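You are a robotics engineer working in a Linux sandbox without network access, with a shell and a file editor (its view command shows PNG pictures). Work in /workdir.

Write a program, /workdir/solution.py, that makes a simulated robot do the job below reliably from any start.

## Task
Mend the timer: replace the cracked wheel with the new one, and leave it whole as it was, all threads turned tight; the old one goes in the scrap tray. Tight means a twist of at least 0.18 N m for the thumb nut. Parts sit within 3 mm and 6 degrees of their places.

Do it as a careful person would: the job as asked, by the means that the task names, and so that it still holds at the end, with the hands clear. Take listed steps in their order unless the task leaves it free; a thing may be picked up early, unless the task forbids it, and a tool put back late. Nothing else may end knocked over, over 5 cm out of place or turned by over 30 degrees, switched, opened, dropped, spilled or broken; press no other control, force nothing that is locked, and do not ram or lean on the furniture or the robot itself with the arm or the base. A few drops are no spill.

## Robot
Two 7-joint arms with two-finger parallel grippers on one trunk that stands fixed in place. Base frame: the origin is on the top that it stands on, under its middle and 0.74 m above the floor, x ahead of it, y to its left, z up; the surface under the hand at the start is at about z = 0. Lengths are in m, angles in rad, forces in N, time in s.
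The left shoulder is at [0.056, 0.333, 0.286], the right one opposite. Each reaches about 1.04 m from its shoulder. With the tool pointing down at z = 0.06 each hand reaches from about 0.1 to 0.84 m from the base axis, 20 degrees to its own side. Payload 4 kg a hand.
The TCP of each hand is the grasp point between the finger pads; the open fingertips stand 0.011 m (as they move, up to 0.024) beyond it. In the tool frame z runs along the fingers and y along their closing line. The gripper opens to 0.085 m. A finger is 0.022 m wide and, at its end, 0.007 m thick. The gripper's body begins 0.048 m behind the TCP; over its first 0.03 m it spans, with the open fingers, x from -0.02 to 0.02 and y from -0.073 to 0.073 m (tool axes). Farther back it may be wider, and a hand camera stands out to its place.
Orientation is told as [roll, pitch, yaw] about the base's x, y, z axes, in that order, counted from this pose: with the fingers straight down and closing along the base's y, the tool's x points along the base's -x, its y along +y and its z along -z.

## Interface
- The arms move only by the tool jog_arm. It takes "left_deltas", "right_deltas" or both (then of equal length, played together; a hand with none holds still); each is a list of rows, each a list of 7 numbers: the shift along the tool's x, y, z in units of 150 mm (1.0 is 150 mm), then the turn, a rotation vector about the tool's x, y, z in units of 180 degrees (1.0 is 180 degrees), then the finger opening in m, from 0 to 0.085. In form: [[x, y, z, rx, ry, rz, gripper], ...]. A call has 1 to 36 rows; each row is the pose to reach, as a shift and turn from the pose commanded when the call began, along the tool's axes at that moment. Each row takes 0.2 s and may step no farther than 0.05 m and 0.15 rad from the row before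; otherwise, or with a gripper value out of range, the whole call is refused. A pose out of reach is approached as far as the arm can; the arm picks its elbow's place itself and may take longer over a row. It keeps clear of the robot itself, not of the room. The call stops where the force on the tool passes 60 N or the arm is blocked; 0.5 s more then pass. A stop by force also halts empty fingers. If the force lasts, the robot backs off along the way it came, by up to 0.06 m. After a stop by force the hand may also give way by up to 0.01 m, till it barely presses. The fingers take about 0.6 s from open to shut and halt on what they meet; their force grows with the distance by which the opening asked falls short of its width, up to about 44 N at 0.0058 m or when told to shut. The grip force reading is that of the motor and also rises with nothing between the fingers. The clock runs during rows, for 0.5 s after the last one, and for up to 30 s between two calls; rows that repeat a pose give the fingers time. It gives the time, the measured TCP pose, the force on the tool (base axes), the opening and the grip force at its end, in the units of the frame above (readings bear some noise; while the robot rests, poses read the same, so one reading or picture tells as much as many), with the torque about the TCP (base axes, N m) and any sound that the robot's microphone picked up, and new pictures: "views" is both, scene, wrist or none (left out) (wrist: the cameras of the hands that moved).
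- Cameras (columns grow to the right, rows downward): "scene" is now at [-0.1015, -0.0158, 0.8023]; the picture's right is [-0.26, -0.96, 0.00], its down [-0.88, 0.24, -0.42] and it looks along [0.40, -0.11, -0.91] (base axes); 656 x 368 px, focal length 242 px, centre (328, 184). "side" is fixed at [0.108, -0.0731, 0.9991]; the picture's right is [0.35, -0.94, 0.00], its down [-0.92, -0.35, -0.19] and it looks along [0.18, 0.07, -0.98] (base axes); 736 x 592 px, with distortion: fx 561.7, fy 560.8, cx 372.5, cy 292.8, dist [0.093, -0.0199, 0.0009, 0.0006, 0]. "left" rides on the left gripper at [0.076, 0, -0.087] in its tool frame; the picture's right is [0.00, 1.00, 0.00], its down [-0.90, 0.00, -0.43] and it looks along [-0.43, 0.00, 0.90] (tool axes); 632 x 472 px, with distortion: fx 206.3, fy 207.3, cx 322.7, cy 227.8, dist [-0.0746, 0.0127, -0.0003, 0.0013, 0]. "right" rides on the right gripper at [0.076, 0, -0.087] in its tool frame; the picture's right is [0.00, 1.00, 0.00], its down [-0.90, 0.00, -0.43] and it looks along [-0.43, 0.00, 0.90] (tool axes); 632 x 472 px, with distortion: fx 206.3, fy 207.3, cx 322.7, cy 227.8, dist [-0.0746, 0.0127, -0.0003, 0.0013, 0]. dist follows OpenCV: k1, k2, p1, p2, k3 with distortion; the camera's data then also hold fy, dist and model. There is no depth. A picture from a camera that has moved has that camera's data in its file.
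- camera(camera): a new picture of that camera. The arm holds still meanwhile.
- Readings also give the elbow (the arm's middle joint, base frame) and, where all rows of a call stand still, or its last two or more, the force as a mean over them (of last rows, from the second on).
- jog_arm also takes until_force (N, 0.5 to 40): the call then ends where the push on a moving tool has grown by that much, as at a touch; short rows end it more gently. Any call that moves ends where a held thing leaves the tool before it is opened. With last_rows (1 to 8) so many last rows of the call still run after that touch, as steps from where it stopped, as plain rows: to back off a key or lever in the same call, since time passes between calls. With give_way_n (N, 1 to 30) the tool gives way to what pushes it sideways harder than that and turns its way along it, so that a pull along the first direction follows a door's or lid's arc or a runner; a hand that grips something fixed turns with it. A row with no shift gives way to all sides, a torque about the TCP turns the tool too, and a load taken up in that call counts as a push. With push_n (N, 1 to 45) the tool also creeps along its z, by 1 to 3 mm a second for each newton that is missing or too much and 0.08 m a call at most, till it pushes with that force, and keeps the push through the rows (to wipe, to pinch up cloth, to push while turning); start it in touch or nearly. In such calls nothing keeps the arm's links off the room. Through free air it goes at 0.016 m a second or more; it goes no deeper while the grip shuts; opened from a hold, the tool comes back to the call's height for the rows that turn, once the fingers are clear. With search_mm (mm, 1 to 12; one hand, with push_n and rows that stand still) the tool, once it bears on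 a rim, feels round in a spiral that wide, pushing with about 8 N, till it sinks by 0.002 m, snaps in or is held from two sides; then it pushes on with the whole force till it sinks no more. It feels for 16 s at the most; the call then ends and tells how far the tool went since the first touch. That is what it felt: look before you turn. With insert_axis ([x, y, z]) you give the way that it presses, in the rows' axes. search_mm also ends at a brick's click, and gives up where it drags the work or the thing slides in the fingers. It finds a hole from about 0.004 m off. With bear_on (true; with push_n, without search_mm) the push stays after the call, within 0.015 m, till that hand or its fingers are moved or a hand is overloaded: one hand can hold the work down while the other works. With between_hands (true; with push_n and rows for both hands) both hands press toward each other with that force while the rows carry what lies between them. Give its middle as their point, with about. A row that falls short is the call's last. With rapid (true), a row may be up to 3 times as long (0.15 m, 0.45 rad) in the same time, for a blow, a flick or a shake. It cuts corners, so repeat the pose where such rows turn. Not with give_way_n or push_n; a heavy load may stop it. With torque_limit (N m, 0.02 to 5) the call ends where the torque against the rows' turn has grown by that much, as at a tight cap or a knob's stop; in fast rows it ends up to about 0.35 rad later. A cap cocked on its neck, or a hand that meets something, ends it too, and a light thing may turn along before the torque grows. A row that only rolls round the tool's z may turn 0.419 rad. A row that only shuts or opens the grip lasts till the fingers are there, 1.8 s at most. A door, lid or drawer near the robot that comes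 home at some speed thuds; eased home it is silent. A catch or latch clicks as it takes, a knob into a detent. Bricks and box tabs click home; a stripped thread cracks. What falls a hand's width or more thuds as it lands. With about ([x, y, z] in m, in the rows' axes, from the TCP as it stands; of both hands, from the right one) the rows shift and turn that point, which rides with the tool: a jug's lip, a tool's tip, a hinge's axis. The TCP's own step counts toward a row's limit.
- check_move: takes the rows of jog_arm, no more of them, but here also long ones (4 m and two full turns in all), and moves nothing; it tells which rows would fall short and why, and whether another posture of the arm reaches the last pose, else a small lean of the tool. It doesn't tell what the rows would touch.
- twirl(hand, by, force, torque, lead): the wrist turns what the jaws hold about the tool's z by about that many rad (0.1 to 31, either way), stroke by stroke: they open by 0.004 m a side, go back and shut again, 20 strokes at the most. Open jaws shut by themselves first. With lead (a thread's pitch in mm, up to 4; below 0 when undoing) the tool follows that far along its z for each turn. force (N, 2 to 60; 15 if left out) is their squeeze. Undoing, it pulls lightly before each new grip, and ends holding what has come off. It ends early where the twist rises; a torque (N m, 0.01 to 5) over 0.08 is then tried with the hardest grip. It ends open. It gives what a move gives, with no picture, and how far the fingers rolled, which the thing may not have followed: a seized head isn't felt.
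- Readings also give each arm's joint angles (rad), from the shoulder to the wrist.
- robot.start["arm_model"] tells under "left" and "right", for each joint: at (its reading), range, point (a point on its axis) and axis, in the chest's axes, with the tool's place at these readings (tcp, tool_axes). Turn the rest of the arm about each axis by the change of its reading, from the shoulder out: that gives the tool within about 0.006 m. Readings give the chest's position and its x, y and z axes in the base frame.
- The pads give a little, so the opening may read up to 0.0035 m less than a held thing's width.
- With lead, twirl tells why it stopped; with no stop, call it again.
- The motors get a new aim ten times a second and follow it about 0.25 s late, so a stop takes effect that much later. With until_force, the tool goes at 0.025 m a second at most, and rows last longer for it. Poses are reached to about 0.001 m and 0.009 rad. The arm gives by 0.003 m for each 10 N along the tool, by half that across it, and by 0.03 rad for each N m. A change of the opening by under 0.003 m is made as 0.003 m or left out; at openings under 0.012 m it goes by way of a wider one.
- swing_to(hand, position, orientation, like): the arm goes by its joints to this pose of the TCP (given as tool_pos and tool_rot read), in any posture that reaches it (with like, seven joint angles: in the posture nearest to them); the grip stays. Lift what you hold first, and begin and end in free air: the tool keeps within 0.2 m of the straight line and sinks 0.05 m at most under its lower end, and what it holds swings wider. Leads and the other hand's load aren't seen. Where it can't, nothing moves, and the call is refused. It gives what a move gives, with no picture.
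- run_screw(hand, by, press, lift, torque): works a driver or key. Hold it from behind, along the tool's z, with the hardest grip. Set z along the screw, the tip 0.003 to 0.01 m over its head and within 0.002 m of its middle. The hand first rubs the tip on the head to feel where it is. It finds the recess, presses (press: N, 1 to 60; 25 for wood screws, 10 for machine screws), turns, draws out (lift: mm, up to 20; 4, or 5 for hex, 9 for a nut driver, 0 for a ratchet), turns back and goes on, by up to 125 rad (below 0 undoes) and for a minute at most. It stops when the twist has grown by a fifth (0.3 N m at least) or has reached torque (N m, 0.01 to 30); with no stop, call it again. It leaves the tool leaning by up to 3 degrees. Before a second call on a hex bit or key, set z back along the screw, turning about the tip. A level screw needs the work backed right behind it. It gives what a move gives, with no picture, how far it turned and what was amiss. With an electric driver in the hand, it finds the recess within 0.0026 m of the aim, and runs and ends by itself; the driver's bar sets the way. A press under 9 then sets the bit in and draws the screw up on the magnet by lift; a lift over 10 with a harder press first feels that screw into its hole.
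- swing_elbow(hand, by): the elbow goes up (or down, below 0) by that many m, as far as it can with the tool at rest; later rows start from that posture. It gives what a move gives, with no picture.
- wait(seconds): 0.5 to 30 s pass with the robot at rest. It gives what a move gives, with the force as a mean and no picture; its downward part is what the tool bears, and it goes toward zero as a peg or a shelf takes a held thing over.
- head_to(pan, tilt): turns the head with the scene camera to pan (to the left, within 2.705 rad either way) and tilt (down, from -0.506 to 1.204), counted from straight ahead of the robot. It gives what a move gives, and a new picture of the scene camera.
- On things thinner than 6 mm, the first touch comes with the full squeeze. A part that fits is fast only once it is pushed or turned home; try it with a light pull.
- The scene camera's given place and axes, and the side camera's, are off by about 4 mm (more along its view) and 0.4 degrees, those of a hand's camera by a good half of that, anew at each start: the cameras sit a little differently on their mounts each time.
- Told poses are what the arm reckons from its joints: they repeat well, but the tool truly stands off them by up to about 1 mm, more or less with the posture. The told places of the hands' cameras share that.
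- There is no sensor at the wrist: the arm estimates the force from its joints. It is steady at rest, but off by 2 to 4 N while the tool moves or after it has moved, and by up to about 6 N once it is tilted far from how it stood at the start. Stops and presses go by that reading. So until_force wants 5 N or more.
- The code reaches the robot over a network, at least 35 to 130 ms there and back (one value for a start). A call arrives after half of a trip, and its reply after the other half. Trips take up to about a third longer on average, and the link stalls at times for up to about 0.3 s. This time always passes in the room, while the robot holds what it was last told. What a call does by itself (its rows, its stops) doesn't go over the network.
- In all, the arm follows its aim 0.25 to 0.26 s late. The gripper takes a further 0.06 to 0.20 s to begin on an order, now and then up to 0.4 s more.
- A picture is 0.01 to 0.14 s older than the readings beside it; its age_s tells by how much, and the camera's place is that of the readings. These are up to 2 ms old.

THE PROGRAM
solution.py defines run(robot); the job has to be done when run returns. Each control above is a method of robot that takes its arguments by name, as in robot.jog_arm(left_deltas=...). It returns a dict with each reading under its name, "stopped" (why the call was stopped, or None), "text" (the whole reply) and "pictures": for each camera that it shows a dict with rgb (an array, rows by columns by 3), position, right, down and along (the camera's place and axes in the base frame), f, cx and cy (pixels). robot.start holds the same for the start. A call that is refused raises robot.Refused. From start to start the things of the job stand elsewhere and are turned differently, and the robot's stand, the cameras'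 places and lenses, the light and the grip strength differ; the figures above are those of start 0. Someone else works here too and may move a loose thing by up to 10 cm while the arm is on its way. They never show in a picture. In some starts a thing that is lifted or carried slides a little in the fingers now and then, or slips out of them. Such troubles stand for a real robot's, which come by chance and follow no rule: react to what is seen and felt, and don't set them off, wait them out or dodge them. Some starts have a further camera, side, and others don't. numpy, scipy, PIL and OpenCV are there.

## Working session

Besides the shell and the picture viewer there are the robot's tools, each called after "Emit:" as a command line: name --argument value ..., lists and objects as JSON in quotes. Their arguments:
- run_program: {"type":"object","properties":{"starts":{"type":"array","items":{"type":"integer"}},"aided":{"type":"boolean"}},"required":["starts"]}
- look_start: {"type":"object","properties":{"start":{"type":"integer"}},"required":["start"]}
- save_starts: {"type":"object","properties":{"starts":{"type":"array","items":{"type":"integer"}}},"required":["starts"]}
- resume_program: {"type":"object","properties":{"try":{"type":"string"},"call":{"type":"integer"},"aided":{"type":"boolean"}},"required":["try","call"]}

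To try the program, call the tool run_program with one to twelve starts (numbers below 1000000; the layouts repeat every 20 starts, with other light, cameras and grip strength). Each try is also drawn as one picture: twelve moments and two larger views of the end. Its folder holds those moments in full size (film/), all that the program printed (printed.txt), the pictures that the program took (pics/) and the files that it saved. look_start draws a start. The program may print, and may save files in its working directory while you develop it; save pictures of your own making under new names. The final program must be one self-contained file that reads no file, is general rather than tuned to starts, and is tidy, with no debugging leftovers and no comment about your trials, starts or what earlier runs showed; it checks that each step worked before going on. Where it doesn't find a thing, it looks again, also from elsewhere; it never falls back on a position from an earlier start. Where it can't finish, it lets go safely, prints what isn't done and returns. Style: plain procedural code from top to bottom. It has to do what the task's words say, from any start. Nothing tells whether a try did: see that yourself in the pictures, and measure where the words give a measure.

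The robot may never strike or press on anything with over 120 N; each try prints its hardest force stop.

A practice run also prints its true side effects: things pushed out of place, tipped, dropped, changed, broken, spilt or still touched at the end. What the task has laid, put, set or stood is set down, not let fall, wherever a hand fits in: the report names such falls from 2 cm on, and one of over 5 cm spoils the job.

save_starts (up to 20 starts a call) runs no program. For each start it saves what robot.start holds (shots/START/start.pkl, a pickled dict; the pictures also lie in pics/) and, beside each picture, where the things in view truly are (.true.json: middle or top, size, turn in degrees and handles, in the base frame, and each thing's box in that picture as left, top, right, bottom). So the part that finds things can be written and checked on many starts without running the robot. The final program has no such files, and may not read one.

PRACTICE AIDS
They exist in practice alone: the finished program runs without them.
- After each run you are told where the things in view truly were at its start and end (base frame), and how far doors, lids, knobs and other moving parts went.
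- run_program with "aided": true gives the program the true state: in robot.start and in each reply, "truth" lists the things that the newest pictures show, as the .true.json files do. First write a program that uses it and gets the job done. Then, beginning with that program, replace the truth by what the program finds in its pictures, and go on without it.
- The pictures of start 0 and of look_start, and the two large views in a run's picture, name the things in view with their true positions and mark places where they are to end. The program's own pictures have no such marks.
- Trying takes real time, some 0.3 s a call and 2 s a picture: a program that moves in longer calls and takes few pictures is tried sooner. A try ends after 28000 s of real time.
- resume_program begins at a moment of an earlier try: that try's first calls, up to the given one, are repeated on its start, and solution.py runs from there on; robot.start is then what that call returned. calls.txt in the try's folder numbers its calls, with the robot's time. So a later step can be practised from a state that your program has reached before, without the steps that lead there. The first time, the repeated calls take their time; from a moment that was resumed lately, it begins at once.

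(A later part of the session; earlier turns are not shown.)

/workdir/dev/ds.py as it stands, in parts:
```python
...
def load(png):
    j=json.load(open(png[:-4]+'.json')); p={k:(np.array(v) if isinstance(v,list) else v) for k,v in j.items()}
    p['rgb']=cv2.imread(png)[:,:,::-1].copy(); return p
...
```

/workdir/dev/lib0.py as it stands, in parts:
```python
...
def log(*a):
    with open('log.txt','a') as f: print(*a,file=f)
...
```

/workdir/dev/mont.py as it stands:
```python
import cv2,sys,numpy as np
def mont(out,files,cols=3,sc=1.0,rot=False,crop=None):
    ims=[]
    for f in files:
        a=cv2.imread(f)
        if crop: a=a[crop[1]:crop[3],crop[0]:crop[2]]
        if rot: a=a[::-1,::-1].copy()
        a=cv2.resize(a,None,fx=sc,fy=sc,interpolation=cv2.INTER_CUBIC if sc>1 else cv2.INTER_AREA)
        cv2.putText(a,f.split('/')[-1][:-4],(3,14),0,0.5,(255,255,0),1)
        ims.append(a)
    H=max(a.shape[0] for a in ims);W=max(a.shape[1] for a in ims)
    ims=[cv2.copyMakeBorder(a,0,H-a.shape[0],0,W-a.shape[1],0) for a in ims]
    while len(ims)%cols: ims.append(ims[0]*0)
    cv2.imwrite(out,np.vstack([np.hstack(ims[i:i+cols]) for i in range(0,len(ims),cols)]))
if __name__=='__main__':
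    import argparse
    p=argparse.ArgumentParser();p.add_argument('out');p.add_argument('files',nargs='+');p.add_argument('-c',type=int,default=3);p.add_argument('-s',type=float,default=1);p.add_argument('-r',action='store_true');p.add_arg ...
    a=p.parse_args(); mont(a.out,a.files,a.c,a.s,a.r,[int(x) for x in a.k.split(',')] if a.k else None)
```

View /workdir/v/a.png

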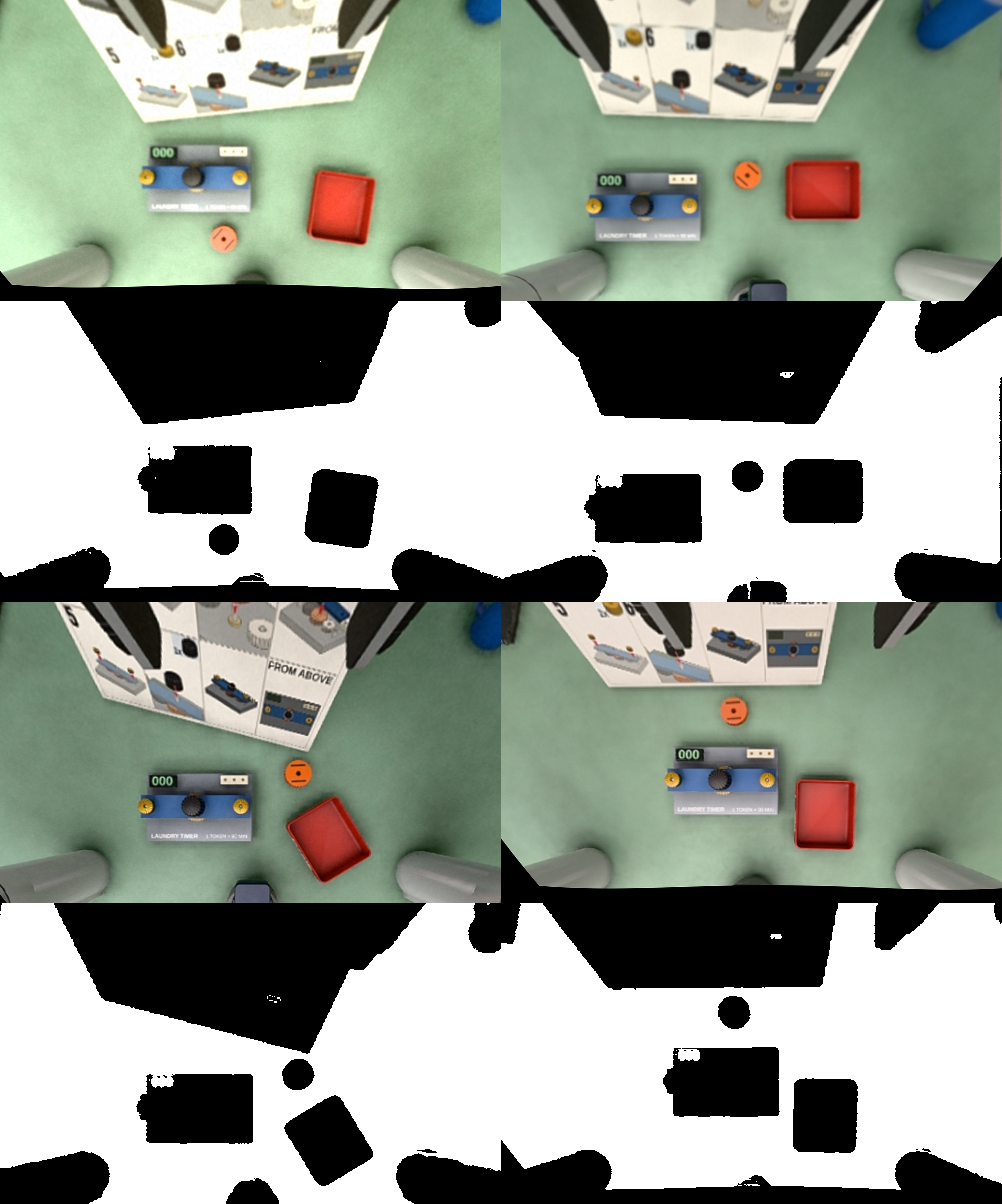

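```bash
cd /workdir; grep -rhoa "the commanded pose now l[^]']*" runs/*/printed.txt runs/*/log.txt | sed 's/[0-9.]\{3,\}/N/g' | sort | uniq -c | sort -rn | head; grep -rhoa "the commanded pose now lies[^]']*" runs/ | head -5; python - <<'E'
import re,numpy as np
# position error of tracked moves: compare aim & pos in the lib0 logs (free air)
E=[]
for r in ('009_start0','008_start0','007_start0'):
    for l in open(f'/workdir/runs/{r}/log.txt'):
        m=re.match(r'move right t \S+ aim \[(.*?)\] pos \[(.*?)\].*stop  ',l)
        if m: E.append((np.array(eval('['+m[2]+']'))-np.array(m[1].split(),float))*1e3)
E=np.array(E); ok=np.abs(E).max(1)<2; print(len(E),ok.sum(),E[ok].mean(0),E[ok].std(0))
a=E[ok]-E[ok].mean(0); print([np.corrcoef(a[:-1,i],a[1:,i])[0,1].round(2) for i in range(3)],np.abs(a).max(0))
E
```

```text
     41 the commanded pose now l
     12 the commanded pose now lies on the row
      3 the commanded pose now li
the commanded pose now lies on the row
the commanded pose now lies on the row
the commanded pose now lies on the row
the commanded pose now lies on the row
the commanded pose now lies on the row
91 90 [ 0.01444444 -0.14777778  0.01555556] [0.48086984 0.56808211 0.46233973]
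[np.float64(0.46), np.float64(0.5), np.float64(-0.19)] [1.68555556 1.55222222 1.91555556]
```

```bash
cd /workdir; grep -c searched runs/012_start0/log.txt; grep "lowered\|searched" runs/012_start0/log.txt; ls runs/012_start16/pics/*right.png | tr '\n' ' ' | sed 's/runs.012_start16.pics.//g'; echo; ls runs/012_start5/pics/*right.png | tr '\n' ' '| sed 's/runs.012_start5.pics.//g'; echo; ls runs/012_start0/pics/*right.png | tr '\n' ' '| sed 's/runs.012_start0.pics.//g'; grep -n "camera" runs/012_start0/log.txt | awk -F'#' '{print $2}' | cut -d' ' -f1 | tr '\n' ' '
```

```text
1
    lowered new wheel [0.3501 0.2101 0.5   ]
    lowered bridge [ 0.1047  0.1027 -0.3   ]
    lowered left nut [ 0.1302 -0.9895  6.4   ]
    lowered right nut [ 0.6649 -0.5722  5.7   ]
    lowered knob [ 0.2519 -0.0191  9.6   ]
    searched knob [ 0.6519 -0.6191  1.2   ]
000_right.png 007_right.png 011_right.png 014_right.png 016_right.png 018_right.png 021_right.png 023_right.png 026_right.png 028_right.png 030_right.png 075_right.png 078_right.png 127_right.png 129_right.png 132_right.png 177_right.png 179_right.png 191_right.png 193_right.png 195_right.png 198_right.png 207_right.png 217_right.png 219_right.png 230_right.png 250_right.png 252_right.png 254_right.png 257_right.png 272_right.png 274_right.png 276_right.png 279_right.png 294_right.png 296_right.png 298_right.png 302_right.png 316_right.png 319_right.png 321_right.png 324_right.png 
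000_right.png 007_right.png 011_right.png 014_right.png 016_right.png 018_right.png 021_right.png 023_right.png 025_right.png 028_right.png 030_right.png 075_right.png 077_right.png 132_right.png 135_right.png 212_right.png 214_right.png 252_right.png 254_right.png 271_right.png 273_right.png 284_right.png 292_right.png 295_right.png 298_right.png 306_right.png 309_right.png 324_right.png 326_right.png 329_right.png 344_right.png 346_right.png 349_right.png 364_right.png 366_right.png 369_right.png 384_right.png 386_right.png 389_right.png 
000_right.png 007_right.png 011_right.png 013_right.png 015_right.png 018_right.png 020_right.png 022_right.png 025_right.png 027_right.png 029_right.png 076_right.png 078_right.png 129_right.png 131_right.png 177_right.png 179_right.png 197_right.png 199_right.png 210_right.png 219_right.png 221_right.png 224_right.png 234_right.png 237_right.png 250_right.png 252_right.png 255_right.png 265_right.png 268_right.png 277_right.png 279_right.png 282_right.png 290_right.png 294_right.png 306_right.png 308_right.png 312_right.png 321_right.png 324_right.png 426_right.png 430_right.png 433_right.png 435_right.png 438_right.png 446_right.png 449_right.png 576_right.png 578_right.png 581_right.png 713_right.png 716_right.png 719_right.png 721_right.png 725_right.png 734_right.png 737_right.png 6 9 11 13 15 17 19 21 23 25 63 65 103 105 143 145 161 163 173 181 183 186 195 198 210 212 215 224 227 235 237 240 248 251 263 265 268 277 280 377 380 383 385 388 396 399 521 523 526 655 658 661 663 666 675 678 
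```

```bash
cd /workdir; python dev/mont.py v/a.png runs/012_start0/pics/234_right.png runs/012_start16/pics/195_right.png runs/012_start0/pics/221_right.png runs/012_start5/pics/326_right.png runs/012_start16/pics/276_right.png runs/012_start0/pics/719_right.png -c 2 -s 1.5 -k 116,90,516,360
```

```text
(no output)
```

View /workdir/v/a.png

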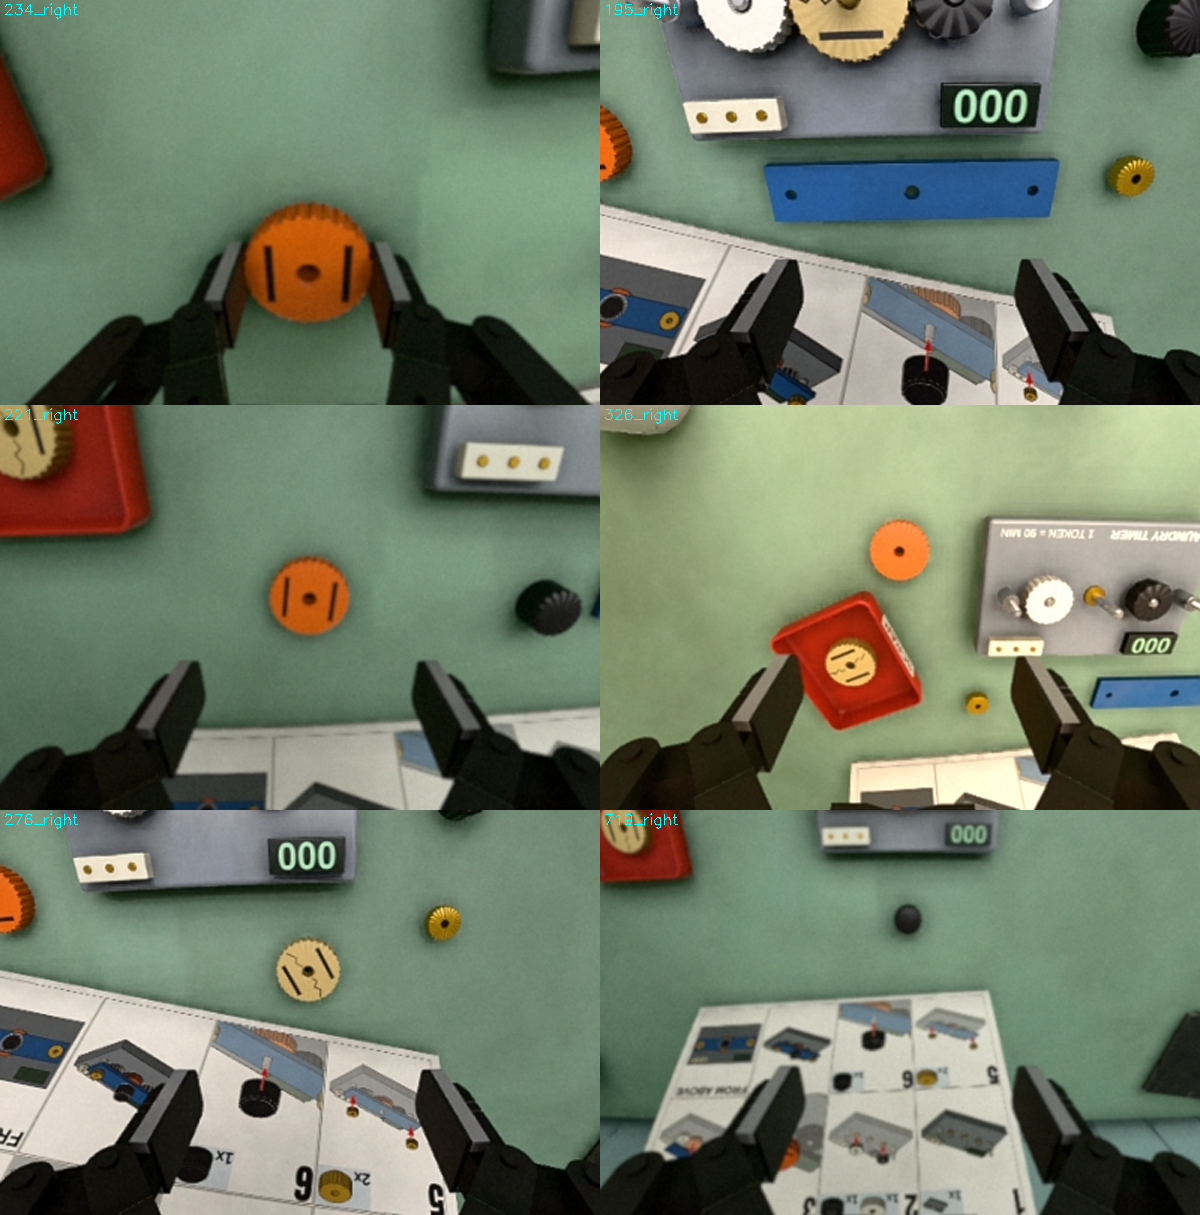

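```bash
cd /workdir; python - <<'E'
import pickle,numpy as np
np.set_printoptions(precision=2,suppress=True,linewidth=200)
for n in range(20):
    s=pickle.load(open(f'shots/{n}/start.pkl','rb'))
    print(n,np.array(s['right_joint angles']),np.array(s['right_tool_pos']),np.array(s['left_joint angles']),np.array(s['left_tool_pos']),np.array(s['arm_model']['right']['point'][0])+s['chest position'])
E
grep -n "right_joint\|right_elbow" -r runs/013_start15/log.txt | head
```

```text
0 [ 0.3   0.41 -0.4   1.38  0.16  1.39  2.44] [ 0.45 -0.08  0.31] [-0.86  0.66 -1.56  1.64  0.66  1.51  2.4 ] [0.44 0.31 0.3 ] [ 0.06 -0.33  0.16]
1 [ 0.03  0.43 -0.66  1.61  0.28  1.19  2.4 ] [ 0.44 -0.13  0.25] [-0.77  0.61 -1.35  1.7   0.61  1.34  2.44] [0.45 0.3  0.26] [ 0.06 -0.33  0.16]
2 [-0.06  0.36 -0.68  1.64  0.24  1.23  2.48] [ 0.43 -0.16  0.27] [-0.28  0.48 -0.67  1.47  0.3   1.29  2.73] [0.52 0.26 0.27] [ 0.06 -0.33  0.16]
3 [ 0.02  0.38 -0.68  1.48  0.24  1.37  2.43] [ 0.44 -0.13  0.31] [-0.28  0.4  -0.74  1.42  0.27  1.43  2.68] [0.49 0.24 0.32] [ 0.06 -0.33  0.16]
4 [ 0.74  0.31 -0.04  1.4   0.01  1.43  2.36] [ 0.38 -0.02  0.33] [ 0.5   0.32  1.05  1.55 -0.28  1.44 -2.57] [0.45 0.43 0.33] [ 0.06 -0.33  0.16]
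5 [-0.34  0.52 -0.92  1.49  0.41  1.34  2.52] [ 0.5  -0.22  0.28] [-0.51  0.53 -1.05  1.61  0.47  1.28  2.52] [0.48 0.26 0.26] [ 0.06 -0.33  0.16]
6 [ 0.69  0.31 -0.1   1.44  0.03  1.39  2.35] [ 0.38 -0.03  0.32] [ 0.42  0.45  0.92  1.48 -0.36  1.39 -2.63] [0.51 0.4  0.29] [ 0.06 -0.33  0.16]
7 [ 0.7   0.33 -0.08  1.5   0.03  1.32  2.35] [ 0.38 -0.03  0.3 ] [ 0.54  0.54  0.99  1.4  -0.45  1.44 -2.7 ] [0.54 0.35 0.29] [ 0.06 -0.33  0.16]
8 [ 0.16  0.43 -0.54  1.54  0.23  1.23  2.41] [ 0.45 -0.11  0.26] [-0.38  0.42 -0.82  1.53  0.31  1.33  2.67] [0.48 0.25 0.29] [ 0.06 -0.33  0.16]
9 [ 0.66  0.32 -0.11  1.58  0.04  1.24  2.36] [ 0.37 -0.04  0.28] [-0.81  0.52 -1.41  1.51  0.52  1.54  2.54] [0.45 0.3  0.34] [ 0.06 -0.33  0.16]
10 [ 0.18  0.63 -0.53  1.23  0.31  1.36  2.45] [ 0.54 -0.09  0.26] [ 0.36  0.51  0.95  1.36 -0.41  1.48 -2.57] [0.53 0.43 0.31] [ 0.06 -0.33  0.16]
11 [ 0.67  0.31 -0.1   1.54  0.03  1.29  2.36] [ 0.37 -0.04  0.29] [ 0.26  0.45  0.83  1.36 -0.32  1.48 -2.59] [0.51 0.45 0.32] [ 0.06 -0.33  0.16]
12 [ 0.23  0.36 -0.43  1.38  0.15  1.43  2.48] [ 0.45 -0.11  0.33] [-0.34  0.38 -0.76  1.48  0.27  1.39  2.71] [0.48 0.25 0.31] [ 0.06 -0.33  0.16]
13 [ 0.31  0.45 -0.4   1.45  0.18  1.28  2.41] [ 0.45 -0.07  0.27] [ 0.28  0.51  0.91  1.32 -0.39  1.5  -2.56] [0.53 0.45 0.32] [ 0.06 -0.33  0.16]
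14 [ 0.42  0.21 -0.32  1.52  0.07  1.43  2.4 ] [ 0.37 -0.09  0.34] [-0.63  0.59 -1.22  1.67  0.57  1.29  2.45] [0.47 0.27 0.25] [ 0.06 -0.33  0.16]
15 [ 0.85  0.41  0.01  1.36 -0.    1.36  2.3 ] [0.38 0.03 0.3 ] [ 0.13  0.35  0.7   1.59 -0.24  1.28 -2.54] [0.46 0.48 0.28] [ 0.06 -0.33  0.16]
16 [ 0.12  0.59 -0.57  1.24  0.31  1.39  2.48] [ 0.53 -0.11  0.27] [-0.86  0.66 -1.54  1.65  0.66  1.49  2.4 ] [0.44 0.31 0.29] [ 0.06 -0.33  0.16]
17 [ 0.44  0.23 -0.31  1.52  0.07  1.41  2.39] [ 0.37 -0.08  0.34] [-0.22  0.37 -0.54  1.62  0.2   1.2   2.78] [0.48 0.26 0.26] [ 0.06 -0.33  0.16]
18 [ 0.21  0.35 -0.44  1.38  0.14  1.45  2.5 ] [ 0.45 -0.12  0.34] [-0.46  0.44 -0.87  1.65  0.36  1.21  2.65] [0.47 0.27 0.25] [ 0.06 -0.33  0.16]
19 [-0.02  0.36 -0.71  1.43  0.24  1.44  2.45] [ 0.44 -0.13  0.33] [-0.22  0.23 -0.7   1.62  0.15  1.35  2.64] [0.41 0.2  0.32] [ 0.06 -0.33  0.16]
51:right_joint angles: [3.081, -0.501, 1.621, 2.55, 0.763, 0.702, 1.066]
52:right_elbow: [0.2569, -0.3301, 0.6578]
60:['stopped', 'text', 't', 'left_tool_pos', 'left_tool_rot', 'left_contact_force', 'left_moment', 'left_width', 'left_finger_force', 'left_joint angles', 'left_elbow', 'right_tool_pos', 'right_tool_rot', 'right_contact_force', 'right_moment', 'right_width', 'right_finger_force', 'right_joint angles', 'right_elbow', 'right hand out of reach, approached as far as the arm can', "right joints allow a turn about the tool's z of", 'chest position', 'chest axes', 'head pan, tilt', 'stops so far', 'stopped in row 3 (right hand)', 'truth', 'pictures']
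```

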